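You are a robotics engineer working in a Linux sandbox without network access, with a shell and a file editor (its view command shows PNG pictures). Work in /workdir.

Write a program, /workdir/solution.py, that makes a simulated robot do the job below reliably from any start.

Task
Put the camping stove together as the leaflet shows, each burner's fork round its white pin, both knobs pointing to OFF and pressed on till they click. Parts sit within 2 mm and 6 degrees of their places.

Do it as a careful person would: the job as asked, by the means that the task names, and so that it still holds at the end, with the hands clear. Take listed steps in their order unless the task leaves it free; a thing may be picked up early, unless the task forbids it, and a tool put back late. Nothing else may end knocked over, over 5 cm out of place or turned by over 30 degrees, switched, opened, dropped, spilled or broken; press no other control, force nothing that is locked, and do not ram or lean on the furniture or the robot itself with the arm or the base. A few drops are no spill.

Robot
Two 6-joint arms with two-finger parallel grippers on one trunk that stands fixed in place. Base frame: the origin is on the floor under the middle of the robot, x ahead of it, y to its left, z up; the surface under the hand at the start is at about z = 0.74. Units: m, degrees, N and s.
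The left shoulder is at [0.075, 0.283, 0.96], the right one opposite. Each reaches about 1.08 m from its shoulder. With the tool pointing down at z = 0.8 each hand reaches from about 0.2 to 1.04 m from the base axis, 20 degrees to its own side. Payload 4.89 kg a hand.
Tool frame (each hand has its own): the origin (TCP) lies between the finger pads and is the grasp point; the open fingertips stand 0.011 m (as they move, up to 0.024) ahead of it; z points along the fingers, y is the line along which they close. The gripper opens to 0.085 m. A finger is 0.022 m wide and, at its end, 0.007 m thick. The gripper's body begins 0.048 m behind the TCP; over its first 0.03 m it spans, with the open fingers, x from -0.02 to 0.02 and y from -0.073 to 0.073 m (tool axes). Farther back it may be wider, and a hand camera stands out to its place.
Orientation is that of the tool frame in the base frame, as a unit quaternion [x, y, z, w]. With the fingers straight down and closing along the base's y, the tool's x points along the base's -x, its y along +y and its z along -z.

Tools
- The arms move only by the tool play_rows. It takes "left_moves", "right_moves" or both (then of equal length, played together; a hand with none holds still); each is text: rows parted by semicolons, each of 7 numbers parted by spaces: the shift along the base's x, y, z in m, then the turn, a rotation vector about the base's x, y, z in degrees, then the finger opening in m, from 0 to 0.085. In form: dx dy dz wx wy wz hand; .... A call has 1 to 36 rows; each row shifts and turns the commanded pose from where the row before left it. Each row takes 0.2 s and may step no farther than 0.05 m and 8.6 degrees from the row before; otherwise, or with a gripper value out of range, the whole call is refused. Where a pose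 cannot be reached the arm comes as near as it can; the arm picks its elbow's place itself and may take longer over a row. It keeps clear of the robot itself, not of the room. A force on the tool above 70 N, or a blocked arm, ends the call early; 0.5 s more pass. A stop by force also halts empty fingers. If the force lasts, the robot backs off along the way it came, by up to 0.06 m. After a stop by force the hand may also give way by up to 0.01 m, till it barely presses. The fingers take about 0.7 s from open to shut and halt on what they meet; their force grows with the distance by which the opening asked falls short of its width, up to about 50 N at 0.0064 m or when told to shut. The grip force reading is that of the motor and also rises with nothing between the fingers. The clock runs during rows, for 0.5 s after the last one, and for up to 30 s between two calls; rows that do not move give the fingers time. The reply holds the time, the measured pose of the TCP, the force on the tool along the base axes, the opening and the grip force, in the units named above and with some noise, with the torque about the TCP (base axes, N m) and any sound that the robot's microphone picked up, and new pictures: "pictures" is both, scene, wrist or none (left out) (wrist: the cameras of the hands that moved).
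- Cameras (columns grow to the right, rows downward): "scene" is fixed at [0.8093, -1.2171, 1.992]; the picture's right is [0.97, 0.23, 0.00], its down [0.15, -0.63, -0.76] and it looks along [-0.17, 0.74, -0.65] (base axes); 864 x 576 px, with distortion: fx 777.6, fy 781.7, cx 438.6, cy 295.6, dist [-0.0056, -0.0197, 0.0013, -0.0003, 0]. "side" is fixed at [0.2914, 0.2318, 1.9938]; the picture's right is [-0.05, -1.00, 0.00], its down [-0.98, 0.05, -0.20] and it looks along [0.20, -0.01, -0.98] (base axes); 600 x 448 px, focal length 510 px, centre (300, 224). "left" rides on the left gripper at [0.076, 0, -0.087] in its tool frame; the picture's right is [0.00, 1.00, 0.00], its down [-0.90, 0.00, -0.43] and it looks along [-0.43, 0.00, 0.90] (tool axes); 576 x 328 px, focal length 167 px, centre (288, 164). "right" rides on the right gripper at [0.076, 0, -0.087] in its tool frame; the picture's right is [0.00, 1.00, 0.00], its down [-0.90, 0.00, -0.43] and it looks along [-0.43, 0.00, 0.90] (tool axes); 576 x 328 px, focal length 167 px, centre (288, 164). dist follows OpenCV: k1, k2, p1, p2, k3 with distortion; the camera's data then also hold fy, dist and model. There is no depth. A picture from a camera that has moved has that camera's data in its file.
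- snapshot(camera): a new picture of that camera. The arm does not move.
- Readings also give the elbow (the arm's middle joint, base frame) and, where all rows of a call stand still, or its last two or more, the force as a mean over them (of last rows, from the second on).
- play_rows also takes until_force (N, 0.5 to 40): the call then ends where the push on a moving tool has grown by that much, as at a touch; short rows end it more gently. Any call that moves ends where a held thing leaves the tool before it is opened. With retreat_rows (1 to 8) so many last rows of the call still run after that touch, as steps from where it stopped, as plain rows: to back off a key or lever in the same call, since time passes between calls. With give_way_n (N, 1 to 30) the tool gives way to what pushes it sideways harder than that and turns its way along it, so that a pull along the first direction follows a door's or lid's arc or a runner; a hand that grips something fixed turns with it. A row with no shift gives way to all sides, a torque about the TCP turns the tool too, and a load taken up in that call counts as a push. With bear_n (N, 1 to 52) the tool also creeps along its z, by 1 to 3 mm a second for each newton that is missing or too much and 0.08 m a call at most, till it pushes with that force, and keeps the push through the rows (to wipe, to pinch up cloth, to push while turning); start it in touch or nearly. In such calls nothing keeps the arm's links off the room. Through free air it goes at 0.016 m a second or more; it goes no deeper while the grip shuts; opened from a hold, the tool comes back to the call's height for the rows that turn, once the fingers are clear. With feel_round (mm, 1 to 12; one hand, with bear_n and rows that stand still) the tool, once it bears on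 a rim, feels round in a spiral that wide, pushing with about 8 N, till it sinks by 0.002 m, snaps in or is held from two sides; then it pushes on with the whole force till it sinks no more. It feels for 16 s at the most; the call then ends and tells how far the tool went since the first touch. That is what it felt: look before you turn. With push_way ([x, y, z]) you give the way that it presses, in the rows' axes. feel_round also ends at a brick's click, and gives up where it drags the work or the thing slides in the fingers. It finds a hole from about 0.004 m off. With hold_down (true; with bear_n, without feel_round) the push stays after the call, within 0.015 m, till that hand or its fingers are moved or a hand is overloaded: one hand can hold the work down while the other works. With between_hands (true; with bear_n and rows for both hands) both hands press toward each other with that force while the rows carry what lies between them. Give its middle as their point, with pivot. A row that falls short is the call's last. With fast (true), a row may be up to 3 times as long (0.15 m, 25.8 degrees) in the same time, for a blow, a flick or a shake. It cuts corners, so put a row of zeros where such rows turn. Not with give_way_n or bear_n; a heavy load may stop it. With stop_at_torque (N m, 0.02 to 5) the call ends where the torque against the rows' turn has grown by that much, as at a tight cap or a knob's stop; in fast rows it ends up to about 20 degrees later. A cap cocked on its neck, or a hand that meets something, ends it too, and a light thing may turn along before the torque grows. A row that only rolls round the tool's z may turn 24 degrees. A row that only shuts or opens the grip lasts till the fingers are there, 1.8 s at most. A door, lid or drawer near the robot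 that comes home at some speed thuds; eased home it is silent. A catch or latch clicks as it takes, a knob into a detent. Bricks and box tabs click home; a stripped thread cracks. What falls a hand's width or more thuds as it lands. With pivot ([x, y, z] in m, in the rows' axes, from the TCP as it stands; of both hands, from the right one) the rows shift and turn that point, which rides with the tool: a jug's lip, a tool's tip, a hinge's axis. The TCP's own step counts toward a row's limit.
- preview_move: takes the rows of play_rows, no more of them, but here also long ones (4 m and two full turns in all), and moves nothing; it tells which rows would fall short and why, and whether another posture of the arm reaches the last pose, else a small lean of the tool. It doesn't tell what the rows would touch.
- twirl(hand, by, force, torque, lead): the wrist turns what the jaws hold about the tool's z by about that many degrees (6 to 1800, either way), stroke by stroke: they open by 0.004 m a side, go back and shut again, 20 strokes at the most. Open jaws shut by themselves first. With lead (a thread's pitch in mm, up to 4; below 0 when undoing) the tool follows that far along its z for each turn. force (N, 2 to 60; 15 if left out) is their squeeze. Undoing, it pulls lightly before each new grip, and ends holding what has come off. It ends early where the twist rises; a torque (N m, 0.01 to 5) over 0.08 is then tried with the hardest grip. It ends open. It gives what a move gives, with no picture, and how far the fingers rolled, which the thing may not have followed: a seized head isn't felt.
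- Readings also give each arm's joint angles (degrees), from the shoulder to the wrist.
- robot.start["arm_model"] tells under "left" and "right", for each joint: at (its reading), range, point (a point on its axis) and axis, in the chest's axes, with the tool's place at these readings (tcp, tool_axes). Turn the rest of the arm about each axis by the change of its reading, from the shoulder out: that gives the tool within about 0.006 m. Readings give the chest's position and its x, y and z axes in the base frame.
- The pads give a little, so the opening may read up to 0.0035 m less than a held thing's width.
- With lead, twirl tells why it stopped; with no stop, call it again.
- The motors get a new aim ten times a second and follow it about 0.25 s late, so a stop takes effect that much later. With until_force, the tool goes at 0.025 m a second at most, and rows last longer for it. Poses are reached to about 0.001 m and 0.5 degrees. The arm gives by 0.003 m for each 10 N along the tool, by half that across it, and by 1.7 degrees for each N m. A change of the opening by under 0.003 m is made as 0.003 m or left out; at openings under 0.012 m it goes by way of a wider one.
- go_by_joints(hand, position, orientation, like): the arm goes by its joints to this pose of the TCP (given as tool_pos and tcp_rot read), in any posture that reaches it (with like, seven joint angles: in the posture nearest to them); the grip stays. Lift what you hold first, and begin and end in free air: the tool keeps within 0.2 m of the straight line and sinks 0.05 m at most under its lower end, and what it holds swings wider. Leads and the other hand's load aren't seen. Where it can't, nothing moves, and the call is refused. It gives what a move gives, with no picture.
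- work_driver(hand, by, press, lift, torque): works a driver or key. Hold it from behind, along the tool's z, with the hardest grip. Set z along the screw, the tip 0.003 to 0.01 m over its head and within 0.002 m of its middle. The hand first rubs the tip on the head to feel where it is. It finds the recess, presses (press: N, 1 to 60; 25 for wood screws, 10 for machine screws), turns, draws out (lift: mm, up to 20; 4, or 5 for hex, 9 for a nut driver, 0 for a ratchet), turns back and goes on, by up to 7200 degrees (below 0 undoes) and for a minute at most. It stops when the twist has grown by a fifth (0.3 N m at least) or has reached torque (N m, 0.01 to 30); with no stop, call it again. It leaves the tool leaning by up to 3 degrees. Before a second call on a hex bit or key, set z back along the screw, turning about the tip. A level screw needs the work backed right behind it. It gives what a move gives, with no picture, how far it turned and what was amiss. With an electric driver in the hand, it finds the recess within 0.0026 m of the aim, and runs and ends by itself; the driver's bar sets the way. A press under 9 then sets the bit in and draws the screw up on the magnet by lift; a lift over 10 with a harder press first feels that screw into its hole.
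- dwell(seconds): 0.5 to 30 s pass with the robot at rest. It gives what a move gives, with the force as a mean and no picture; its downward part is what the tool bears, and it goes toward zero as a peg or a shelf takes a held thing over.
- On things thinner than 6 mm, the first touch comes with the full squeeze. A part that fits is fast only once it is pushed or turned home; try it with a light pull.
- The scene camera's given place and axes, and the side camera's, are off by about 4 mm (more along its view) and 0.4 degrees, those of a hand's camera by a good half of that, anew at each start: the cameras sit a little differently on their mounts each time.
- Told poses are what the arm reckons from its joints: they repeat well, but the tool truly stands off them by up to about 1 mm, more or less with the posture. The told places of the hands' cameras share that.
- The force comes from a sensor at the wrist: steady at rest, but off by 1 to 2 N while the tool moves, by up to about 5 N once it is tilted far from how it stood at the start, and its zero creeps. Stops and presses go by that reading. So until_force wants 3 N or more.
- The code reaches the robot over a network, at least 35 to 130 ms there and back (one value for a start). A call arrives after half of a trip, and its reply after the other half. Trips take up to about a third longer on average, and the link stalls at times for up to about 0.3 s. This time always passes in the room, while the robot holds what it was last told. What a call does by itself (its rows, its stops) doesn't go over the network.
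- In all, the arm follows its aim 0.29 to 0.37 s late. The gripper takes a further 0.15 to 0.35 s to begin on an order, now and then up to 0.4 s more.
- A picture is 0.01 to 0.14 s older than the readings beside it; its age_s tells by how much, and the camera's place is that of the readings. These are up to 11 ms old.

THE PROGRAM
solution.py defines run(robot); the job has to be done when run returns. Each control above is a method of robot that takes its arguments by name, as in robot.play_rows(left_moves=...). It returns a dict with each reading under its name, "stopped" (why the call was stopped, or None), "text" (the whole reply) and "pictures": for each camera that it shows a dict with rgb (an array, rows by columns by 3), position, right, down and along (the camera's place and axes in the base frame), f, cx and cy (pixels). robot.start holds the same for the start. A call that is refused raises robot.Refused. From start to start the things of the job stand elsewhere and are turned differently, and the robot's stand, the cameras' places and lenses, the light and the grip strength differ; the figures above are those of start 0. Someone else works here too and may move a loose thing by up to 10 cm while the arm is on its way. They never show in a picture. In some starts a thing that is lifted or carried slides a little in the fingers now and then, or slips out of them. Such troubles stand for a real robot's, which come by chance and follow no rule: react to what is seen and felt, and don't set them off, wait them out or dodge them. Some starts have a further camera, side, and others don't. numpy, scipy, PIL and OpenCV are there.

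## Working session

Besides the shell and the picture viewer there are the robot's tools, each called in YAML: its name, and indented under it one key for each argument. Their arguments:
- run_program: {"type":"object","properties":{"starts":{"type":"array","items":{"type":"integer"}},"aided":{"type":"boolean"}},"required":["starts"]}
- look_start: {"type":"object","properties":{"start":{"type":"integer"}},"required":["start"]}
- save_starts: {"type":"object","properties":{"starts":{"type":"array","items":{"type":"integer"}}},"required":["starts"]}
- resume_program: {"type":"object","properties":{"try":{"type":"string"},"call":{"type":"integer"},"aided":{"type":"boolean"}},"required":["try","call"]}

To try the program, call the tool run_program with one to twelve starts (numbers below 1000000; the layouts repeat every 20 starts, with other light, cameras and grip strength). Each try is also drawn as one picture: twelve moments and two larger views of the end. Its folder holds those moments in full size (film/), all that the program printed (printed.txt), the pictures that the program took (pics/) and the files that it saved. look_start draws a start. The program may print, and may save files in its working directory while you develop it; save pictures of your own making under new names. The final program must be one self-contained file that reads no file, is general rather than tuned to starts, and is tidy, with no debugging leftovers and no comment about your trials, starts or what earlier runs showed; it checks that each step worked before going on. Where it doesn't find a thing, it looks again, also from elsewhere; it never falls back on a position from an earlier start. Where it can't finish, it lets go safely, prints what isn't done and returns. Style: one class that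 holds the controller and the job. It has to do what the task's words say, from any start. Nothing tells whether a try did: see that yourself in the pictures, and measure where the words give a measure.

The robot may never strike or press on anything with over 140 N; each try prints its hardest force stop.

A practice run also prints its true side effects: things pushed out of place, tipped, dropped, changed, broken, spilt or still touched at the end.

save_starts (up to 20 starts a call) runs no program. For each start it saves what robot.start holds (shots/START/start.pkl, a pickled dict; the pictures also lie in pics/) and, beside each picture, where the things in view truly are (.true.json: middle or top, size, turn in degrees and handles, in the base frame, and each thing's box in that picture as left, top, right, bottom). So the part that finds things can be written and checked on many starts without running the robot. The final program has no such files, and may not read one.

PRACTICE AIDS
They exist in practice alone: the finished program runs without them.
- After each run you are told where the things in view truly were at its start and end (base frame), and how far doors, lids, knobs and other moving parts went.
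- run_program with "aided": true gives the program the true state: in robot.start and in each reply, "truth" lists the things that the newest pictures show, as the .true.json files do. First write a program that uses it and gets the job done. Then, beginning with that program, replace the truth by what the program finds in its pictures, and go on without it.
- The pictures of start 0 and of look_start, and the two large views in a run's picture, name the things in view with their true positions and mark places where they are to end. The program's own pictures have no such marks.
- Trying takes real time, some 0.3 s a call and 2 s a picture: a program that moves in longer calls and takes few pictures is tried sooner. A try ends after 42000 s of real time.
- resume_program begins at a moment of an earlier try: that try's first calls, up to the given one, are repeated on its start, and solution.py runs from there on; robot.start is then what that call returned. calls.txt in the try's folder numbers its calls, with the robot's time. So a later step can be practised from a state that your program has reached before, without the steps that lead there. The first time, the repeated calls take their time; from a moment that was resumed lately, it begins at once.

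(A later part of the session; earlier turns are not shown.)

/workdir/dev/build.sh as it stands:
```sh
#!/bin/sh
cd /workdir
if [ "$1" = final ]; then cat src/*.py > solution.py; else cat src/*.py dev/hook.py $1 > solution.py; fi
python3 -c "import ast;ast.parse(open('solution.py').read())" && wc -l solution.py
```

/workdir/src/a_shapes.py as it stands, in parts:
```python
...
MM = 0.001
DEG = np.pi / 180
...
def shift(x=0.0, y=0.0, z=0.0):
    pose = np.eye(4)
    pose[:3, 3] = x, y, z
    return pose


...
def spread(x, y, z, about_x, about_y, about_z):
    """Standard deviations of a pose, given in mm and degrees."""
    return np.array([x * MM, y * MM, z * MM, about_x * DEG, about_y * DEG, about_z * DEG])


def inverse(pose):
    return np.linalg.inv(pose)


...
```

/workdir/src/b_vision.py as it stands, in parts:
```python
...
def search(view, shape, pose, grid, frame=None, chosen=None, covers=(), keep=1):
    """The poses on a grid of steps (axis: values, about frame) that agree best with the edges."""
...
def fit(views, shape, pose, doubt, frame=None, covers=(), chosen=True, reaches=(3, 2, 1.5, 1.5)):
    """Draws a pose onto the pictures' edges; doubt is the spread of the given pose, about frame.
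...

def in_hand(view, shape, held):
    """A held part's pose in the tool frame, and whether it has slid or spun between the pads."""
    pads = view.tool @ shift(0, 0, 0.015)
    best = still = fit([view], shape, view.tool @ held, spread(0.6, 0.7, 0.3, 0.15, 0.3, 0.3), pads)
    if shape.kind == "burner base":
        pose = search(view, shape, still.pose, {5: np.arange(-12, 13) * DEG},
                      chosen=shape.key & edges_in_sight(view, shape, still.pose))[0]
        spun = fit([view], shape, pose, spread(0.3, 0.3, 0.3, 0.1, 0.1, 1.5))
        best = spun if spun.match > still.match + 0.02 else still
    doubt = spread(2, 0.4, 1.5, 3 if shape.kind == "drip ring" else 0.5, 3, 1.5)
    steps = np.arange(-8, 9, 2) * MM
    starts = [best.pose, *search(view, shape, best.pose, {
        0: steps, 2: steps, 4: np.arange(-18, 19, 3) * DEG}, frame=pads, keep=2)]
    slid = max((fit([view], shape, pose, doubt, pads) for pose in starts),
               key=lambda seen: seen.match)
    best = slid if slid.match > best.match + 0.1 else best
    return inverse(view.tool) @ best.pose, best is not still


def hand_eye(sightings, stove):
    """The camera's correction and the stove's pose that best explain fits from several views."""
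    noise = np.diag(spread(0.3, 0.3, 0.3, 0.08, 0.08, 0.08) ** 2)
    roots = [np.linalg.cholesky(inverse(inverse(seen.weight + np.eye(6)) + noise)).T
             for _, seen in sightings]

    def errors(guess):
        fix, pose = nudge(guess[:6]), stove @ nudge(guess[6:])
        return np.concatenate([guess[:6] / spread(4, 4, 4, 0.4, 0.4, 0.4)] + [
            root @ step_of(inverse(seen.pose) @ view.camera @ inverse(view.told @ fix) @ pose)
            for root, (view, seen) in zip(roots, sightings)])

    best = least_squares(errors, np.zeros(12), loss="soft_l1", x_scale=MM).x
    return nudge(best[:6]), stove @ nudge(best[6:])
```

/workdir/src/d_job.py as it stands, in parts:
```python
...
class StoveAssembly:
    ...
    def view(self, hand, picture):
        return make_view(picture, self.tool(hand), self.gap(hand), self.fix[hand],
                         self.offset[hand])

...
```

View /workdir/m.png

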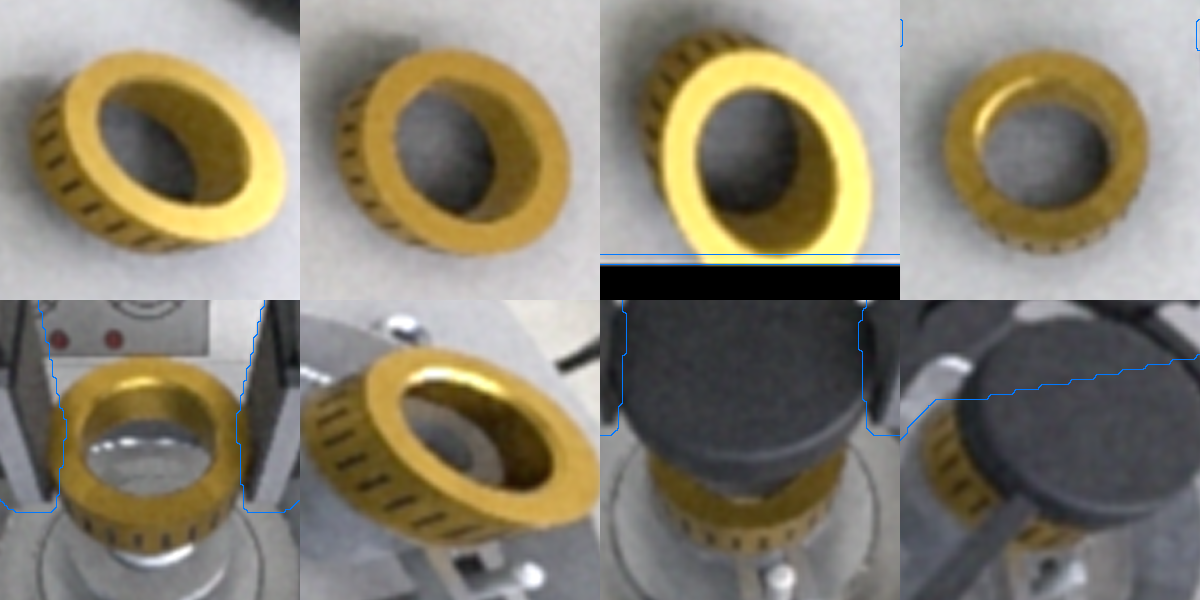

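```bash
cd /workdir; python3 - <<'EOF'
B='src/b_vision.py'
s=open(B).read()
a=s.index('def in_hand('); b=s.index('def hand_eye(')
s=s[:a]+'''def in_hand(view, shape, held):
    """A held part's pose in the tool frame, and whether it has moved between the pads.

    The plainest way to have moved is tried first; a freer one has to fit clearly better.
    """
    pose, pads = view.tool @ held, view.tool @ shift(0, 0, 0.015)
    firm, steps = spread(0.6, 0.7, 0.3, 0.15, 0.3, 0.3), np.arange(-8, 9) * MM
    ways = [(pads, {2: steps}, firm * (1, 1, 3, 1, 1, 1), 0.05),
            (pads, {0: steps[::2], 2: steps[::2], 4: np.arange(-18, 19, 3) * DEG},
             spread(2, 0.4, 1.5, 3 if shape.kind == "drip ring" else 0.5, 3, 1.5), 0.1)]
    if shape.kind == "burner base":
        ways.insert(0, (pose, {5: np.arange(-12, 13) * DEG}, firm * (0.5, 0.5, 1, 1, 0.5, 5), 0.02))
    best = still = fit([view], shape, pose, firm, pads)
    for frame, grid, doubt, margin in ways:
        starts = [best.pose, *search(view, shape, best.pose, grid, frame, keep=2)]
        moved = max((fit([view], shape, start, doubt, frame) for start in starts),
                    key=lambda seen: seen.match)
        best = moved if moved.match > best.match + margin else best
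    return inverse(view.tool) @ best.pose, best is not still


'''+s[b:]
open(B,'w').write(s)
EOF
python3 dev/t28.py
```

```text
011_21 27 large burner base SLID tilt 0 prior [-1.3 -0.7 -1.   0.2] now [-1.8  0.1 -0.1  0.2]
011_22 23 small drip ring SLID tilt 1 prior [-1.4 -2.2 -0.9 -0.8] now [ 0.  -1.7  0.2 -0.4]
011_24 23 small drip ring SLID tilt 1 prior [-0.6 -1.4 -0.9 -0.7] now [ 1.1 -1.   0.4 -0.5]
011_26 27 large burner base SLID tilt 0 prior [-0.5 -0.7  0.2  0.2] now [-0.5 -1.4  0.7  0.3]
012_31 79 left gas knob SLID tilt 1 prior [ 0.5 -0.1  4.1 -0.5] now [ 0.8 -0.8  1.5 -0.5]
012_33 24 small drip ring SLID tilt 1 prior [-0.3  0.1  4.2 -0.8] now [-0.   1.4  1.4 -0.6]
012_35 24 small drip ring  tilt 1 prior [-1.5 -0.4  3.4 -0.7] now [-1.6  2.   1.8 -0.8]
012_35 29 large burner base SLID tilt 0 prior [-1.3 -1.3 -0.1  0.1] now [-0.9 -0.2  0.3  0.3]
012_37 24 small drip ring SLID tilt 2 prior [ 0.9  0.5  3.7 -2. ] now [ 0.1  0.   1.6 -1.1]
012_37 47 large burner top SLID tilt 1 prior [ 1.2 -0.   5.2 -0.6] now [ 0.8 -0.6  0.9 -0.6]
012_38 24 small drip ring SLID tilt 2 prior [ 0.6 -0.2  4.5 -1.7] now [ 0.4 -0.6 -0.  -1.5]
013_41 40 small drip ring SLID tilt 1 prior [-0.3  1.1 -0.9 -0.9] now [-0.1 -0.4 -0.2 -0.5]
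013_41 80 large burner top SLID tilt 0 prior [-0.5  0.2  1.9  0. ] now [-0.4 -0.8 -0.1  0.1]
013_42 33 small burner base SLID tilt 0 prior [0.3 0.1 0.8 0.2] now [ 0.2 -0.2  0.8  0.3]
013_44 30 large burner base SLID tilt 0 prior [-0.  -0.8 -0.2  0.4] now [-0.4  0.3 -0.4  0.4]
013_44 113 small burner top SLID tilt 180 prior [  -0.9    1.5   -0.6 -179.8] now [   1.1    1.6   -4.5 -179.1]
013_45 19 large drip ring SLID tilt 0 prior [ 0.8  0.6 -0.3  0.1] now [ 0.1 -1.   0.5  0.1]
016_108 44 large burner base SLID tilt 1 prior [-1.2 -1.3  0.6 -0.9] now [-1.1 -0.8  0.6 -0.8]
016_112 99 large pan support SLID tilt 8 prior [-2.9 -3.3  7.8 -7.7] now [-0.7 -0.4  0.4 -0.3]
016_113 57 small burner base SLID tilt 0 prior [ 0.3  0.4 -0.9  0.2] now [ 0.4  0.9 -0.7  0.1]
016_113 161 small burner base SLID tilt 0 prior [-0.9  0.6  2.1  0. ] now [-1.9 -0.5  1.6  0.1]
016_43 104 small flame ring  tilt 180 prior [  -0.8   -0.4    0.4 -179.7] now [  -0.4    0.1    0.4 -179.7]
016_44 26 small drip ring SLID tilt 1 prior [-0.4 -0.7 -0.4 -0.9] now [ 1.7 -1.8 -2.3  0.8]
016_44 118 right gas knob SLID tilt 0 prior [0.2 0.3 5.6 0.4] now [0.  0.8 2.  0.4]
drip ring 73 [[1.2, 2.1, 2.6], [1.0, 1.9, 2.5]]
burner base 68 [[0.7, 1.6, 1.8], [1.0, 1.7, 2.0]]
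flame ring 61 [[0.8, 1.4, 2.0], [1.0, 1.5, 1.7]]
burner top 56 [[0.8, 1.6, 1.9], [0.9, 1.5, 1.9]]
pan support 52 [[0.8, 1.6, 4.4], [0.8, 1.5, 1.6]]
gas knob 53 [[0.7, 1.4, 1.6], [0.9, 1.6, 2.0]]
```

```bash
cd /workdir; cp -r src dev/src_v5; sh dev/build.sh dev/inject1.py
```

```text
1690 solution.py
```

run_program:
  starts: [110,113]
  aided: true

```text
start 110: the program ran to its end; ended at 931 s after 304 calls; force stops 0; side effects: none; picture: runs/017_start110/film.png
truly, at the start (base frame, m): large drip ring middle [0.473, -0.263, 0.747], turned 79.0 degrees; large burner base middle [0.404, 0.47, 0.751], turned 158.0 degrees; large flame ring middle [0.439, 0.052, 0.746], turned -73.0 degrees; large burner top middle [0.423, 0.328, 0.747], turned 25.0 degrees; pan support middle [0.668, 0.539, 0.766], turned -101.0 degrees; small drip ring middle [0.491, 0.639, 0.747], turned 34.0 degrees; small burner base middle [0.488, -0.084, 0.751], turned -30.0 degrees; small flame ring middle [0.492, 0.445, 0.746], turned 96.0 degrees; small burner top middle [0.399, -0.097, 0.747], turned 17.0 degrees; pan support middle [0.665, -0.121, 0.766], turned -173.0 degrees; gas knob middle [0.747, 0.741, 0.753], turned 60.0 degrees; gas knob middle [0.749, -0.263, 0.753], turned 178.0 degrees; camping stove middle [0.627, 0.2, 0.791], turned -90.0 degrees; leaflet middle [0.918, 0.287, 0.873], turned -84.0 degrees
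truly, at the end (base frame, m): large drip ring middle [0.641, 0.3, 0.817], turned 80.0 degrees; large burner base middle [0.634, 0.3, 0.829], turned -90.0 degrees; large flame ring middle [0.639, 0.3, 0.841], turned -170.0 degrees; large burner top middle [0.64, 0.3, 0.849], turned 25.0 degrees; pan support middle [0.64, 0.3, 0.836], turned -90.0 degrees; small drip ring middle [0.64, 0.101, 0.817], turned 35.0 degrees; small burner base middle [0.634, 0.1, 0.829], turned -90.0 degrees; small flame ring middle [0.64, 0.1, 0.841], turned 55.0 degrees; small burner top middle [0.64, 0.1, 0.849], turned 16.0 degrees; pan support middle [0.64, 0.1, 0.836], turned -180.0 degrees; gas knob middle [0.538, 0.245, 0.825], turned -90.0 degrees; gas knob middle [0.538, 0.155, 0.825], turned -90.0 degrees
The stove is assembled.

start 113: the program ran to its end; ended at 1033 s after 326 calls; force stops 0; side effects: none; picture: runs/017_start113/film.png
truly, at the start (base frame, m): large drip ring middle [0.363, -0.24, 0.747], turned 92.0 degrees; large burner base middle [0.453, 0.356, 0.751], turned 91.0 degrees; large flame ring middle [0.289, -0.033, 0.746], turned 63.0 degrees; large burner top middle [0.365, 0.168, 0.747], turned -89.0 degrees; pan support middle [0.608, 0.435, 0.766], turned 164.0 degrees; small drip ring middle [0.409, 0.491, 0.747], turned -4.0 degrees; small burner base middle [0.302, -0.126, 0.751], turned 10.0 degrees; small flame ring middle [0.31, 0.251, 0.746], turned -108.0 degrees; small burner top middle [0.348, 0.077, 0.747], turned 19.0 degrees; pan support middle [0.62, -0.221, 0.766], turned -102.0 degrees; gas knob middle [0.413, 0.611, 0.753], turned 113.0 degrees; gas knob middle [0.568, -0.392, 0.753], turned -149.0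 degrees; camping stove middle [0.527, 0.1, 0.791], turned -90.0 degrees; leaflet middle [0.834, 0.062, 0.873], turned -94.0 degrees
truly, at the end (base frame, m): large drip ring middle [0.539, 0.2, 0.817], turned 92.0 degrees; large burner base middle [0.533, 0.2, 0.829], turned -91.0 degrees; large flame ring middle [0.539, 0.199, 0.841], turned 63.0 degrees; large burner top middle [0.54, 0.199, 0.849], turned -89.0 degrees; pan support middle [0.54, 0.2, 0.836], turned 90.0 degrees; small drip ring middle [0.539, 0.001, 0.817], turned 11.0 degrees; small burner base middle [0.534, 0.0, 0.829], turned -90.0 degrees; small flame ring middle [0.54, 0.0, 0.841], turned -107.0 degrees; small burner top middle [0.54, 0.001, 0.849], turned 19.0 degrees; pan support middle [0.54, 0.001, 0.836], turned -90.0 degrees; gas knob middle [0.438, 0.145, 0.825], turned -90.0 degrees; gas knob middle [0.438, 0.055, 0.825], turned -90.0 degrees
The stove is assembled.
```

```bash
cd /workdir; grep -h FOUND runs/017_start110/trace.txt | head -2 | cut -c1-170; sh dev/build.sh; df -h /workdir | tail -1
```

```text
  FOUND #63 v34 large burner base (640.8 299.2 817.0 y-178.4 t0.5) score 0.68  rel [  0.6 100.3   7.7]  TRUE [0.634, 0.3, 0.829] y-89.0 t0 z0.818
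  FOUND #78 v41 large burner base (529.6 538.1 739.0 y178.8 t0.0) score 0.58 stands rel [-110.5  339.2  -70.4]  TRUE [0.523, 0.539, 0.751] y-92.0 t0 z0.74
1667 solution.py
/dev/vda        252G  5.5G   76G   7% /
```

run_program:
  starts: [54,55,56,57,58,59,60,61,62,63,64,65]
  aided: false

```text
start 54: the program ran to its end; ended at 585 s after 230 calls; force stops 0; side effects: none; picture: runs/018_start54/film.png
truly, at the start (base frame, m): large drip ring middle [0.444, -0.251, 0.747], turned 173.0 degrees; large burner base middle [0.585, 0.459, 0.751], turned -89.0 degrees; large flame ring middle [0.436, 0.047, 0.746], turned -55.0 degrees; large burner top middle [0.443, 0.305, 0.747], turned -76.0 degrees; pan support middle [0.707, 0.642, 0.766], turned -93.0 degrees; small drip ring middle [0.437, 0.652, 0.747], turned -103.0 degrees; small burner base middle [0.563, -0.133, 0.751], turned 89.0 degrees; small flame ring middle [0.477, 0.54, 0.746], turned -8.0 degrees; small burner top middle [0.434, 0.135, 0.747], turned -166.0 degrees; pan support middle [0.82, -0.097, 0.766], turned -83.0 degrees; gas knob middle [0.578, 0.601, 0.753], turned -2.0 degrees; gas knob middle [0.69, -0.271, 0.753], turned -40.0 degrees; camping stove middle [0.627, 0.2, 0.791], turned -90.0 degrees; leaflet middle [0.894, 0.305, 0.873], turned -95.0 degrees
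truly, at the end (base frame, m): large drip ring middle [0.641, 0.3, 0.817], turned 173.0 degrees; large burner base middle [0.634, 0.3, 0.829], turned -90.0 degrees; large flame ring middle [0.639, 0.3, 0.841], turned -54.0 degrees; large burner top middle [0.639, 0.3, 0.849], turned -76.0 degrees; pan support middle [0.639, 0.299, 0.836], turned -90.0 degrees; small drip ring middle [0.641, 0.1, 0.817], turned -101.0 degrees; small burner base middle [0.634, 0.1, 0.829], turned -90.0 degrees; small flame ring middle [0.639, 0.1, 0.841], turned -9.0 degrees; small burner top middle [0.639, 0.099, 0.849], turned -166.0 degrees; pan support middle [0.64, 0.1, 0.836], turned 1.0 degrees; gas knob middle [0.538, 0.245, 0.825], turned -89.0 degrees; gas knob middle [0.538, 0.155, 0.825], turned -90.0 degrees
The stove is assembled.

start 55: the program ran to its end; ended at 533 s after 210 calls; force stops 0; side effects: none; picture: runs/018_start55/film.png
truly, at the start (base frame, m): large drip ring middle [0.357, -0.327, 0.747], turned -92.0 degrees; large burner base middle [0.36, 0.411, 0.751], turned 168.0 degrees; large flame ring middle [0.309, 0.058, 0.746], turned -154.0 degrees; large burner top middle [0.267, 0.229, 0.747], turned -75.0 degrees; pan support middle [0.567, 0.472, 0.766], turned -4.0 degrees; small drip ring middle [0.31, 0.6, 0.747], turned -58.0 degrees; small burner base middle [0.279, -0.039, 0.751], turned -113.0 degrees; small flame ring middle [0.265, 0.359, 0.746], turned -95.0 degrees; small burner top middle [0.272, 0.148, 0.747], turned 77.0 degrees; pan support middle [0.545, -0.195, 0.766], turned 124.0 degrees; gas knob middle [0.442, 0.679, 0.753], turned -119.0 degrees; gas knob middle [0.588, -0.396, 0.753],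 turned -121.0 degrees; camping stove middle [0.477, 0.15, 0.791], turned -90.0 degrees; leaflet middle [0.777, 0.096, 0.873], turned -95.0 degrees
truly, at the end (base frame, m): large drip ring middle [0.491, 0.25, 0.817], turned -74.0 degrees; large burner base middle [0.484, 0.25, 0.829], turned -89.0 degrees; large flame ring middle [0.49, 0.25, 0.841], turned -155.0 degrees; large burner top middle [0.49, 0.25, 0.849], turned -30.0 degrees; pan support middle [0.491, 0.25, 0.836], turned -90.0 degrees; small drip ring middle [0.491, 0.05, 0.817], turned -13.0 degrees; small burner base middle [0.484, 0.05, 0.829], turned -90.0 degrees; small flame ring middle [0.49, 0.05, 0.841], turned -79.0 degrees; small burner top middle [0.49, 0.05, 0.849], turned 77.0 degrees; pan support middle [0.49, 0.05, 0.836], turned 90.0 degrees; gas knob middle [0.388, 0.195, 0.825], turned -90.0 degrees; gas knob middle [0.388, 0.105, 0.825], turned -90.0 degrees
The stove is assembled.

start 56: the program ran to its end; ended at 536 s after 207 calls; force stops 0; side effects: none; picture: runs/018_start56/film.png
truly, at the start (base frame, m): large drip ring middle [0.302, -0.241, 0.747], turned -128.0 degrees; large burner base middle [0.432, 0.421, 0.751], turned -88.0 degrees; large flame ring middle [0.351, 0.031, 0.746], turned -108.0 degrees; large burner top middle [0.364, 0.208, 0.747], turned -87.0 degrees; pan support middle [0.613, 0.443, 0.766], turned -93.0 degrees; small drip ring middle [0.432, 0.608, 0.747], turned 86.0 degrees; small burner base middle [0.431, -0.139, 0.751], turned -174.0 degrees; small flame ring middle [0.322, 0.346, 0.746], turned -162.0 degrees; small burner top middle [0.304, 0.13, 0.747], turned 32.0 degrees; pan support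 middle [0.606, -0.24, 0.766], turned -137.0 degrees; gas knob middle [0.67, 0.628, 0.753], turned 121.0 degrees; gas knob middle [0.426, -0.365, 0.753], turned 63.0 degrees; camping stove middle [0.527, 0.15, 0.791], turned -90.0 degrees; leaflet middle [0.844, 0.072, 0.873], turned -90.0 degrees
truly, at the end (base frame, m): large drip ring middle [0.54, 0.249, 0.817], turned -112.0 degrees; large burner base middle [0.534, 0.25, 0.829], turned -90.0 degrees; large flame ring middle [0.54, 0.25, 0.841], turned -108.0 degrees; large burner top middle [0.54, 0.25, 0.849], turned -87.0 degrees; pan support middle [0.54, 0.25, 0.836], turned -180.0 degrees; small drip ring middle [0.541, 0.05, 0.817], turned 87.0 degrees; small burner base middle [0.534, 0.05, 0.829], turned -90.0 degrees; small flame ring middle [0.54, 0.05, 0.841], turned -147.0 degrees; small burner top middle [0.54, 0.05, 0.849], turned 32.0 degrees; pan support middle [0.54, 0.05, 0.836], turned -180.0 degrees; gas knob middle [0.438, 0.195, 0.825], turned -91.0 degrees; gas knob middle [0.438, 0.105, 0.825], turned -91.0 degrees
The stove is assembled.

start 57: the program ran to its end; ended at 864 s after 310 calls; force stops 0; side effects: none; picture: runs/018_start57/film.png
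truly, at the start (base frame, m): large drip ring middle [0.464, -0.181, 0.747], turned 144.0 degrees; large burner base middle [0.441, 0.396, 0.751], turned 32.0 degrees; large flame ring middle [0.457, 0.009, 0.746], turned 82.0 degrees; large burner top middle [0.415, 0.216, 0.747], turned 176.0 degrees; pan support middle [0.62, 0.455, 0.766], turned -106.0 degrees; small drip ring middle [0.447, 0.566, 0.747], turned -85.0 degrees; small burner base middle [0.49, -0.368, 0.751], turned 130.0 degrees; small flame ring middle [0.426, 0.295, 0.746], turned -114.0 degrees; small burner top middle [0.443, 0.141, 0.747], turned -174.0 degrees; pan support middle [0.659, -0.192, 0.766], turned -75.0 degrees; gas knob middle [0.548, 0.686, 0.753], turned 33.0 degrees; gas knob middle [0.579, -0.334, 0.753], turned -179.0 degrees; camping stove middle [0.627, 0.15, 0.791], turned -90.0 degrees; leaflet middle [0.939, 0.226, 0.873], turned -88.0 degrees
truly, at the end (base frame, m): large drip ring middle [0.64, 0.251, 0.817], turned 145.0 degrees; large burner base middle [0.634, 0.251, 0.829], turned -91.0 degrees; large flame ring middle [0.64, 0.25, 0.841], turned 82.0 degrees; large burner top middle [0.64, 0.25, 0.849], turned -168.0 degrees; pan support middle [0.64, 0.25, 0.836], turned -90.0 degrees; small drip ring middle [0.64, 0.051, 0.817], turned -84.0 degrees; small burner base middle [0.633, 0.05, 0.829], turned -89.0 degrees; small flame ring middle [0.64, 0.05, 0.841], turned -156.0 degrees; small burner top middle [0.641, 0.05, 0.849], turned -164.0 degrees; pan support middle [0.64, 0.051, 0.836], turned -89.0 degrees; gas knob middle [0.538, 0.195, 0.825], turned -90.0 degrees; gas knob middle [0.538, 0.105, 0.825], turned -90.0 degrees
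The stove is assembled.

start 58: the program ran to its end; ended at 561 s after 208 calls; force stops 0; side effects: none; picture: runs/018_start58/film.png
truly, at the start (base frame, m): large drip ring middle [0.391, -0.458, 0.747], turned -108.0 degrees; large burner base middle [0.312, 0.258, 0.751], turned 168.0 degrees; large flame ring middle [0.347, -0.088, 0.746], turned 100.0 degrees; large burner top middle [0.341, 0.021, 0.747], turned 7.0 degrees; pan support middle [0.669, 0.389, 0.766], turned -140.0 degrees; small drip ring middle [0.412, 0.432, 0.747], turned 63.0 degrees; small burner base middle [0.353, -0.239, 0.751], turned 74.0 degrees; small flame ring middle [0.351, 0.173, 0.746], turned -97.0 degrees; small burner top middle [0.326, 0.105, 0.747], turned 77.0 degrees; pan support middle [0.589, -0.299, 0.766], turned -24.0 degrees; gas knob middle [0.655, 0.543, 0.753], turned -3.0 degrees; gas knob middle [0.436, -0.219, 0.753], turned -38.0 degrees; camping stove middle [0.527, 0.05, 0.791], turned -90.0 degrees; leaflet middle [0.834, -0.017, 0.873], turned -91.0 degrees
truly, at the end (base frame, m): large drip ring middle [0.541, 0.151, 0.817], turned -123.0 degrees; large burner base middle [0.534, 0.15, 0.829], turned -89.0 degrees; large flame ring middle [0.54, 0.15, 0.841], turned 100.0 degrees; large burner top middle [0.54, 0.15, 0.849], turned 22.0 degrees; pan support middle [0.54, 0.15, 0.836], turned -180.0 degrees; small drip ring middle [0.54, -0.05, 0.817], turned 76.0 degrees; small burner base middle [0.534, -0.05, 0.829], turned -91.0 degrees; small flame ring middle [0.54, -0.05, 0.841], turned -82.0 degrees; small burner top middle [0.539, -0.05, 0.849], turned 78.0 degrees; pan support middle [0.54, -0.05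, 0.836], turned -90.0 degrees; gas knob middle [0.438, 0.005, 0.825], turned -90.0 degrees; gas knob middle [0.438, 0.095, 0.825], turned -90.0 degrees
The stove is assembled.

start 59: the program ran to its end; ended at 537 s after 206 calls; force stops 0; side effects: none; picture: runs/018_start59/film.png
truly, at the start (base frame, m): large drip ring middle [0.368, -0.198, 0.747], turned 92.0 degrees; large burner base middle [0.291, 0.46, 0.751], turned -74.0 degrees; large flame ring middle [0.301, 0.11, 0.746], turned 86.0 degrees; large burner top middle [0.288, 0.207, 0.747], turned -106.0 degrees; pan support middle [0.617, 0.542, 0.766], turned 178.0 degrees; small drip ring middle [0.35, 0.636, 0.747], turned 133.0 degrees; small burner base middle [0.258, -0.086, 0.751], turned 5.0 degrees; small flame ring middle [0.274, 0.356, 0.746], turned 62.0 degrees; small burner top middle [0.286, -0.006, 0.747], turned 150.0 degrees; pan support middle [0.571, -0.197, 0.766], turned 104.0 degrees; gas knob middle [0.435, 0.425, 0.753], turned -26.0 degrees; gas knob middle [0.601, -0.342, 0.753], turned -59.0 degrees; leaflet middle [0.749, 0.165, 0.873], turned -99.0 degrees; camping stove middle [0.477, 0.15, 0.791], turned -90.0 degrees
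truly, at the end (base frame, m): large drip ring middle [0.49, 0.25, 0.817], turned 48.0 degrees; large burner base middle [0.484, 0.25, 0.829], turned -91.0 degrees; large flame ring middle [0.49, 0.25, 0.841], turned 83.0 degrees; large burner top middle [0.489, 0.25, 0.849], turned -102.0 degrees; pan support middle [0.49, 0.25, 0.836], turned 90.0 degrees; small drip ring middle [0.49, 0.049, 0.817], turned 134.0 degrees; small burner base middle [0.484, 0.051, 0.829], turned -91.0 degrees; small flame ring middle [0.489, 0.05, 0.841], turned 76.0 degrees; small burner top middle [0.49, 0.05, 0.849], turned 150.0 degrees; pan support middle [0.49, 0.051, 0.836], turned 90.0 degrees; gas knob middle [0.388, 0.195, 0.825], turned -90.0 degrees; gas knob middle [0.388, 0.105, 0.825], turned -90.0 degrees
The stove is assembled.

start 60: the program ran to its end; ended at 494 s after 199 calls; force stops 0; side effects: none; picture: runs/018_start60/film.png
truly, at the start (base frame, m): large drip ring middle [0.494, -0.203, 0.747], turned 104.0 degrees; large burner base middle [0.687, 0.677, 0.751], turned -92.0 degrees; large flame ring middle [0.438, 0.05, 0.746], turned -90.0 degrees; large burner top middle [0.45, 0.473, 0.747], turned -117.0 degrees; pan support middle [0.781, 0.521, 0.766], turned -162.0 degrees; small drip ring middle [0.459, 0.724, 0.747], turned 121.0 degrees; small burner base middle [0.402, -0.033, 0.751], turned -137.0 degrees; small flame ring middle [0.42, 0.319, 0.746], turned -46.0 degrees; small burner top middle [0.443, 0.136, 0.747], turned -173.0 degrees; pan support middle [0.845, -0.143, 0.766], turned -97.0 degrees; gas knob middle [0.629, 0.479, 0.753], turned -55.0 degrees; gas knob middle [0.511, -0.071, 0.753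], turned -109.0 degrees; camping stove middle [0.627, 0.2, 0.791], turned -90.0 degrees; leaflet middle [0.908, 0.188, 0.873], turned -86.0 degrees
truly, at the end (base frame, m): large drip ring middle [0.64, 0.3, 0.817], turned 104.0 degrees; large burner base middle [0.633, 0.299, 0.829], turned -89.0 degrees; large flame ring middle [0.639, 0.3, 0.841], turned -90.0 degrees; large burner top middle [0.639, 0.3, 0.849], turned -117.0 degrees; pan support middle [0.64, 0.3, 0.836], turned 90.0 degrees; small drip ring middle [0.64, 0.1, 0.817], turned 122.0 degrees; small burner base middle [0.634, 0.1, 0.829], turned -90.0 degrees; small flame ring middle [0.64, 0.1, 0.841], turned -45.0 degrees; small burner top middle [0.64, 0.1, 0.849], turned -173.0 degrees; pan support middle [0.639, 0.099, 0.836], turned -90.0 degrees; gas knob middle [0.538, 0.245, 0.825], turned -90.0 degrees; gas knob middle [0.538, 0.155, 0.825], turned -90.0 degrees
The stove is assembled.

start 61: the program ran to its end; ended at 668 s after 237 calls; force stops 0; side effects: none; picture: runs/018_start61/film.png
truly, at the start (base frame, m): large drip ring middle [0.381, -0.306, 0.747], turned -91.0 degrees; large burner base middle [0.303, 0.324, 0.751], turned 153.0 degrees; large flame ring middle [0.311, 0.068, 0.746], turned 111.0 degrees; large burner top middle [0.342, -0.045, 0.747], turned 15.0 degrees; pan support middle [0.586, 0.533, 0.766], turned -64.0 degrees; small drip ring middle [0.388, 0.546, 0.747], turned -43.0 degrees; small burner base middle [0.46, -0.407, 0.751], turned -82.0 degrees; small flame ring middle [0.355, 0.17, 0.746], turned -57.0 degrees; small burner top middle [0.317, -0.162, 0.747], turned 129.0 degrees; pan support middle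 [0.536, -0.198, 0.766], turned 2.0 degrees; gas knob middle [0.476, 0.355, 0.753], turned 167.0 degrees; gas knob middle [0.667, -0.329, 0.753], turned -110.0 degrees; camping stove middle [0.527, 0.1, 0.791], turned -90.0 degrees; leaflet middle [0.78, 0.149, 0.873], turned -94.0 degrees
truly, at the end (base frame, m): large drip ring middle [0.54, 0.2, 0.817], turned -74.0 degrees; large burner base middle [0.533, 0.2, 0.829], turned -90.0 degrees; large flame ring middle [0.54, 0.2, 0.841], turned 110.0 degrees; large burner top middle [0.54, 0.201, 0.849], turned 15.0 degrees; pan support middle [0.54, 0.2, 0.836], turned 0.0 degrees; small drip ring middle [0.54, 0.0, 0.817], turned -27.0 degrees; small burner base middle [0.534, 0.001, 0.829], turned -90.0 degrees; small flame ring middle [0.54, 0.0, 0.841], turned -54.0 degrees; small burner top middle [0.541, 0.0, 0.849], turned 129.0 degrees; pan support middle [0.54, 0.0, 0.836], turned 1.0 degrees; gas knob middle [0.438, 0.145, 0.825], turned -89.0 degrees; gas knob middle [0.438, 0.055, 0.825], turned -90.0 degrees
The stove is assembled.

start 62: the program ran to its end; ended at 849 s after 263 calls; force stops 0; side effects: none; picture: runs/018_start62/film.png
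truly, at the start (base frame, m): large drip ring middle [0.382, -0.41, 0.747], turned -91.0 degrees; large burner base middle [0.616, 0.578, 0.751], turned 180.0 degrees; large flame ring middle [0.351, -0.066, 0.746], turned 76.0 degrees; large burner top middle [0.35, 0.028, 0.747], turned -120.0 degrees; pan support middle [0.579, 0.365, 0.766], turned 17.0 degrees; small drip ring middle [0.373, 0.425, 0.747], turned -90.0 degrees; small burner base middle [0.397, -0.267, 0.751], turned 87.0 degrees; small flame ring middle [0.398, 0.3, 0.746], turned 144.0 degrees; small burner top middle [0.312, -0.161, 0.747], turned 178.0 degrees; pan support middle [0.591, -0.291, 0.766], turned -59.0 degrees; gas knob middle [0.496, 0.554, 0.753], turned 29.0 degrees; gas knob middle [0.442, -0.204, 0.753], turned -91.0 degrees; camping stove middle [0.527, 0.05, 0.791], turned -90.0 degrees
truly, at the end (base frame, m): large drip ring middle [0.54, 0.15, 0.817], turned -106.0 degrees; large burner base middle [0.534, 0.151, 0.829], turned -90.0 degrees; large flame ring middle [0.54, 0.151, 0.841], turned 76.0 degrees; large burner top middle [0.54, 0.15, 0.849], turned -120.0 degrees; pan support middle [0.54, 0.15, 0.836], turned 90.0 degrees; small drip ring middle [0.54, -0.05, 0.817], turned -75.0 degrees; small burner base middle [0.534, -0.05, 0.829], turned -90.0 degrees; small flame ring middle [0.54, -0.05, 0.841], turned 166.0 degrees; small burner top middle [0.541, -0.05, 0.849], turned 178.0 degrees; pan support middle [0.54, -0.049, 0.836], turned -90.0 degrees; gas knob middle [0.438, 0.005, 0.825], turned -90.0 degrees; gas knob middle [0.438, 0.095, 0.825], turned -90.0 degrees
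The stove is assembled.

start 63: the program ran to its end; ended at 544 s after 211 calls; force stops 0; side effects: none; picture: runs/018_start63/film.png
truly, at the start (base frame, m): large drip ring middle [0.433, -0.236, 0.747], turned 142.0 degrees; large burner base middle [0.332, 0.397, 0.751], turned -87.0 degrees; large flame ring middle [0.312, 0.009, 0.746], turned -4.0 degrees; large burner top middle [0.311, 0.21, 0.747], turned -91.0 degrees; pan support middle [0.565, 0.512, 0.766], turned -110.0 degrees; small drip ring middle [0.337, 0.498, 0.747], turned 179.0 degrees; small burner base middle [0.289, -0.14, 0.751], turned -18.0 degrees; small flame ring middle [0.304, 0.299, 0.746], turned 49.0 degrees; small burner top middle [0.336, 0.093, 0.747], turned 28.0 degrees; pan support middle [0.642, -0.165, 0.766], turned 165.0 degrees; gas knob middle [0.371, 0.594, 0.753], turned -177.0 degrees; gas knob middle [0.356, -0.066, 0.753], turned -130.0 degrees; leaflet middle [0.769, 0.184, 0.873], turned -89.0 degrees; camping stove middle [0.527, 0.15, 0.791], turned -90.0 degrees
truly, at the end (base frame, m): large drip ring middle [0.54, 0.251, 0.817], turned 142.0 degrees; large burner base middle [0.534, 0.25, 0.829], turned -91.0 degrees; large flame ring middle [0.54, 0.25, 0.841], turned -4.0 degrees; large burner top middle [0.54, 0.25, 0.849], turned -90.0 degrees; pan support middle [0.54, 0.25, 0.836], turned 180.0 degrees; small drip ring middle [0.539, 0.051, 0.817], turned 179.0 degrees; small burner base middle [0.534, 0.05, 0.829], turned -90.0 degrees; small flame ring middle [0.539, 0.05, 0.841], turned 64.0 degrees; small burner top middle [0.539, 0.05, 0.849], turned 28.0 degrees; pan support middle [0.54, 0.05, 0.836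], turned -180.0 degrees; gas knob middle [0.438, 0.195, 0.825], turned -90.0 degrees; gas knob middle [0.438, 0.105, 0.825], turned -89.0 degrees
The stove is assembled.

start 64: the program ran to its end; ended at 796 s after 296 calls; force stops 0; side effects: none; picture: runs/018_start64/film.png
truly, at the start (base frame, m): large drip ring middle [0.445, -0.274, 0.747], turned 76.0 degrees; large burner base middle [0.394, 0.419, 0.751], turned 63.0 degrees; large flame ring middle [0.525, -0.149, 0.746], turned -84.0 degrees; large burner top middle [0.371, 0.171, 0.747], turned -88.0 degrees; pan support middle [0.571, 0.437, 0.766], turned -65.0 degrees; small drip ring middle [0.387, 0.553, 0.747], turned -72.0 degrees; small burner base middle [0.381, -0.14, 0.751], turned 145.0 degrees; small flame ring middle [0.377, 0.25, 0.746], turned -9.0 degrees; small burner top middle [0.382, 0.044, 0.747], turned -174.0 degrees; pan support middle [0.655, -0.218, 0.766], turned -79.0 degrees; gas knob middle [0.727, 0.613, 0.753], turned 33.0 degrees; gas knob middle [0.542, -0.385, 0.753], turned 97.0 degrees; camping stove middle [0.577, 0.1, 0.791], turned -90.0 degrees; leaflet middle [0.853, 0.095, 0.873], turned -91.0 degrees
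truly, at the end (base frame, m): large drip ring middle [0.589, 0.2, 0.817], turned 76.0 degrees; large burner base middle [0.585, 0.2, 0.829], turned -91.0 degrees; large flame ring middle [0.59, 0.2, 0.841], turned -9.0 degrees; large burner top middle [0.59, 0.2, 0.849], turned -88.0 degrees; pan support middle [0.59, 0.199, 0.836], turned 0.0 degrees; small drip ring middle [0.59, 0.001, 0.817], turned -56.0 degrees; small burner base middle [0.584, 0.0, 0.829], turned -90.0 degrees; small flame ring middle [0.589, 0.0, 0.841], turned -54.0 degrees; small burner top middle [0.59, 0.0, 0.849], turned -174.0 degrees; pan support middle [0.59, 0.001, 0.836], turned -90.0 degrees; gas knob middle [0.488, 0.145, 0.825], turned -90.0 degrees; gas knob middle [0.488, 0.055, 0.825], turned -90.0 degrees
The stove is assembled.

start 65: the program ran to its end; ended at 566 s after 216 calls; force stops 0; side effects: none; picture: runs/018_start65/film.png
truly, at the start (base frame, m): large drip ring middle [0.583, -0.291, 0.747], turned 94.0 degrees; large burner base middle [0.513, 0.427, 0.751], turned 6.0 degrees; large flame ring middle [0.416, -0.077, 0.746], turned 95.0 degrees; large burner top middle [0.426, 0.157, 0.747], turned -158.0 degrees; pan support middle [0.653, 0.4, 0.766], turned -8.0 degrees; small drip ring middle [0.457, 0.555, 0.747], turned -122.0 degrees; small burner base middle [0.48, -0.169, 0.751], turned -84.0 degrees; small flame ring middle [0.419, 0.252, 0.746], turned -147.0 degrees; small burner top middle [0.413, 0.075, 0.747], turned -112.0 degrees; pan support middle [0.769, -0.282, 0.766], turned 134.0 degrees; gas knob middle [0.742, 0.542, 0.753], turned -2.0 degrees; gas knob middle [0.417, -0.273, 0.753], turned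 129.0 degrees; camping stove middle [0.627, 0.1, 0.791], turned -90.0 degrees
truly, at the end (base frame, m): large drip ring middle [0.641, 0.2, 0.817], turned 80.0 degrees; large burner base middle [0.634, 0.2, 0.829], turned -91.0 degrees; large flame ring middle [0.64, 0.2, 0.841], turned 96.0 degrees; large burner top middle [0.64, 0.2, 0.849], turned 172.0 degrees; pan support middle [0.64, 0.2, 0.836], turned 0.0 degrees; small drip ring middle [0.64, 0.0, 0.817], turned -121.0 degrees; small burner base middle [0.634, 0.0, 0.829], turned -90.0 degrees; small flame ring middle [0.64, 0.0, 0.841], turned -147.0 degrees; small burner top middle [0.64, 0.0, 0.849], turned -112.0 degrees; pan support middle [0.64, 0.0, 0.836], turned -179.0 degrees; gas knob middle [0.538, 0.055, 0.825], turned -90.0 degrees; gas knob middle [0.538, 0.145, 0.825], turned -90.0 degrees
The stove is assembled.
```

```bash
cd /workdir; ls; cat dev/sum.sh; sh dev/sum.sh 018 170 25
```

```text
dev
m.png
m2.png
pics
runs
shots
solution.py
src
start0
#!/bin/sh
# dev/sum.sh RUN : notable lines of each try
cd /workdir/runs
for d in $(ls -d $1_* | sort -V); do echo "## $d $(tail -1 $d/trace.txt)"; grep -E "STOP|SHORT|NOT SIT|FOUND|ASIDE|LIFT|Stopped|Not done|loaded|grip .* False|down .* False|place .* False|plan .* None|DROP" $d/trace.txt | cut -c1-${2:-170} | sed 's/; the commanded pose is now the measured one//' | head -${3:-14}; done
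## 018_start54 calls 230 pictures 88 time 584.7 real 757 cpu 54
   SHORT #185 v68 left (538.1 245.2 850.9 y0.5 t0.9) (538.2 245.1 872.3 y0.5 t0.8) []
  grip #193 v72 False gap 22.0
  down #210 v77 False 10.8 [0.3, -0.3, -1.2]
   SHORT #217 v78 right (539.3 155.2 851.2 y0.2 t0.4) (539.2 155.3 863.6 y0.3 t0.4) []
   SHORT #219 v78 right (537.0 155.8 888.7 y0.3 t0.4) (539.3 155.2 891.2 y0.2 t0.3) []
## 018_start55 calls 210 pictures 80 time 533.3 real 678 cpu 53
  grip #39 v23 False gap 14.3
   SHORT #183 v68 left (388.2 195.3 850.9 y0.2 t0.2) (388.3 195.3 863.2 y0.2 t0.1) []
   SHORT #200 v73 right (388.5 104.5 850.5 y0.7 t0.4) (388.5 104.5 863.8 y0.5 t0.4) []
## 018_start56 calls 207 pictures 79 time 536.3 real 711 cpu 50
  down #172 v66 False 10.7 [-1.0, -1.1, -0.2]
   SHORT #177 v67 left (437.4 194.9 851.4 y179.5 t0.3) (437.4 194.9 862.9 y179.5 t0.2) []
   SHORT #197 v72 right (437.4 105.0 850.5 y179.5 t0.8) (437.3 105.0 872.0 y179.4 t0.9) []
## 018_start57 calls 310 pictures 139 time 863.8 real 1012 cpu 123
  grip #22 v18 False gap 14.0
   #95 STOP stopped in row 7 (left hand): the held thing left the tool
  place #96 v42 False gap 0.4 (520.2 94.8 883.8 y-0.1 t0.5)
  FOUND #105 v48 large flame ring (468.9 39.2 738.4 y137.5 t0.0) score 0.75 stands rel [-169.9 -111.5  -71. ] 
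   #128 STOP stopped in row 2 (left hand): the held thing left the tool
  LIFT failed #128 v56 gap 30.4
  FOUND #135 v62 small flame ring (424.7 296.0 738.5 y-170.2 t0.0) score 0.73 stands rel [-214.2  146.1  -70.3] 
   #170 STOP stopped in row 2 (left hand): the held thing left the tool
  LIFT failed #170 v74 gap 33.2
  FOUND #177 v80 small burner top (436.7 127.6 738.5 y52.4 t0.0) score 0.94 stands rel [-202.9  -22.4  -70.4] 
   #234 STOP stopped in row 4 (left hand): the held thing left the tool
  place #235 v99 False gap 0.0 (547.5 686.1 894.3 y123.3 t0.4)
  FOUND #242 v105 gas knob (545.7 688.8 738.5 y111.7 t0.0) score 0.75 stands rel [-91.  537.9 -69.1] 
   SHORT #261 v112 left (538.7 195.6 851.6 y-0.3 t0.5) (538.7 195.7 864.1 y-0.3 t0.5) []
   #271 STOP stopped in row 2 (right hand): the held thing left the tool
  LIFT failed #271 v115 gap 0.0
  FOUND #278 v121 gas knob (576.6 -333.2 738.5 y-89.2 t0.0) score 0.70 stands rel [ -64.4 -484.6  -70.9] 
   SHORT #300 v130 right (538.0 106.1 851.3 y0.0 t0.5) (538.0 106.1 863.8 y0.0 t0.6) []
## 018_start58 calls 208 pictures 77 time 561.3 real 703 cpu 50
   SHORT #176 v65 right (436.8 96.0 851.4 y0.1 t0.2) (436.7 96.1 864.2 y0.1 t0.3) []
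   SHORT #195 v70 left (438.4 5.1 850.9 y0.5 t0.7) (438.5 5.0 863.6 y0.3 t0.8) []
## 018_start59 calls 206 pictures 79 time 537.4 real 699 cpu 51
   SHORT #173 v66 left (388.7 194.8 851.5 y-0.2 t0.7) (388.8 194.6 863.8 y-0.2 t0.9) []
  down #190 v71 False 10.6 [4.5, 0.2, -2.1]
   SHORT #196 v72 right (388.2 105.7 850.7 y-0.1 t0.6) (388.2 105.7 863.4 y-0.1 t0.5) []
## 018_start60 calls 199 pictures 76 time 493.8 real 655 cpu 48
   SHORT #172 v65 left (538.3 244.9 851.5 y-0.5 t0.7) (538.3 244.9 864.4 y-0.5 t0.6) []
   SHORT #190 v69 left (537.5 155.1 852.4 y-0.5 t0.6) (537.5 155.1 865.2 y-0.5 t0.6) []
## 018_start61 calls 237 pictures 90 time 668.0 real 829 cpu 89
   #27 STOP stopped in row 2 (left hand): the held thing left the tool
  LIFT failed #27 v18 gap 0.0
  FOUND #35 v24 large drip ring (382.9 -309.8 737.6 y0.0 t0.0) score 0.65 stands rel [-157.8 -408.7  -70.4] 
  grip #68 v36 False gap 68.4
   SHORT #205 v78 left (438.7 144.9 850.9 y0.6 t0.4) (438.7 144.9 862.4 y0.6 t0.4) []
   SHORT #223 v83 right (439.0 54.0 850.1 y0.3 t0.6) (439.0 54.1 871.8 y0.3 t0.5) []
## 018_start62 calls 263 pictures 103 time 848.8 real 1163 cpu 272
   #160 STOP stopped in row 8 (right hand): the held thing left the tool
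  place #161 v59 False gap 0.0 (571.3 -300.9 946.8 y-14.3 t0.3)
  FOUND #168 v65 pan support (630.0 -303.0 739.3 y66.5 t0.0) score 0.76 stands rel [  89.6 -354.5  -70.3] 
   #183 STOP stopped in row 5 (right hand): the held thing left the tool
  place #184 v71 False gap 0.0 (648.1 -259.2 937.3 y66.4 t0.2)
  FOUND #191 v77 pan support (636.1 -289.9 739.1 y-20.1 t0.0) score 0.77 stands rel [  95.5 -341.4  -70.4] 
  down #226 v88 False 10.4 [-0.3, -0.1, 0.2]
   SHORT #232 v89 right (438.3 96.2 851.7 y0.1 t0.3) (438.2 96.4 864.3 y0.2 t0.1) []
   SHORT #250 v94 left (439.7 5.1 851.7 y-0.2 t0.3) (439.7 5.1 864.0 y-0.2 t0.4) []
## 018_start63 calls 211 pictures 76 time 543.9 real 690 cpu 52
   SHORT #188 v65 left (437.8 194.8 851.3 y-0.1 t0.2) (437.7 194.8 872.8 y-0.1 t0.3) []
   SHORT #202 v69 left (438.7 105.1 852.0 y0.5 t0.4) (438.7 105.0 864.1 y0.5 t0.4) []
## 018_start64 calls 296 pictures 101 time 795.8 real 1051 cpu 57
   SHORT #183 v67 left (475.9 141.8 863.3 y-0.1 t8.6) (475.1 141.4 884.2 y-0.1 t9.7) []
   SHORT #192 v68 left (475.6 142.8 863.2 y0.1 t8.7) (475.0 142.6 885.2 y-0.0 t9.8) []
   SHORT #199 v69 left (477.8 143.2 863.2 y0.1 t8.5) (476.8 142.8 885.4 y-0.0 t9.8) []
   SHORT #207 v70 left (473.7 142.6 863.0 y0.5 t8.6) (473.1 142.3 883.8 y0.5 t9.6) []
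   SHORT #216 v71 left (476.1 144.3 863.1 y0.1 t8.7) (475.5 144.3 884.8 y0.1 t9.8) []
   SHORT #223 v72 left (475.6 141.5 863.0 y-0.1 t8.6) (474.9 140.8 883.9 y0.2 t9.8) []
  place #224 v73 False gap 8.9 (475.8 143.1 886.8 y-0.1 t8.6)
  FOUND #234 v79 gas knob (728.7 611.2 739.2 y124.7 t0.0) score 0.69 stands rel [141.7 511.1 -71. ] 
   SHORT #261 v88 left (486.4 145.3 851.5 y0.3 t0.3) (486.4 145.2 864.3 y0.3 t0.4) []
   SHORT #282 v94 right (487.3 54.7 850.7 y-180.0 t0.7) (487.2 54.7 871.9 y-180.0 t0.9) []
## 018_start65 calls 216 pictures 77 time 566.0 real 725 cpu 49
   SHORT #183 v65 right (538.0 144.9 851.9 y-0.1 t0.8) (538.0 144.9 873.3 y-0.1 t0.9) []
   SHORT #185 v65 right (536.6 144.1 888.1 y-0.1 t0.5) (538.0 144.4 891.8 y-0.1 t0.9) []
   SHORT #203 v70 left (538.2 55.3 852.3 y0.3 t0.3) (538.2 55.2 874.0 y0.3 t0.3) []
```

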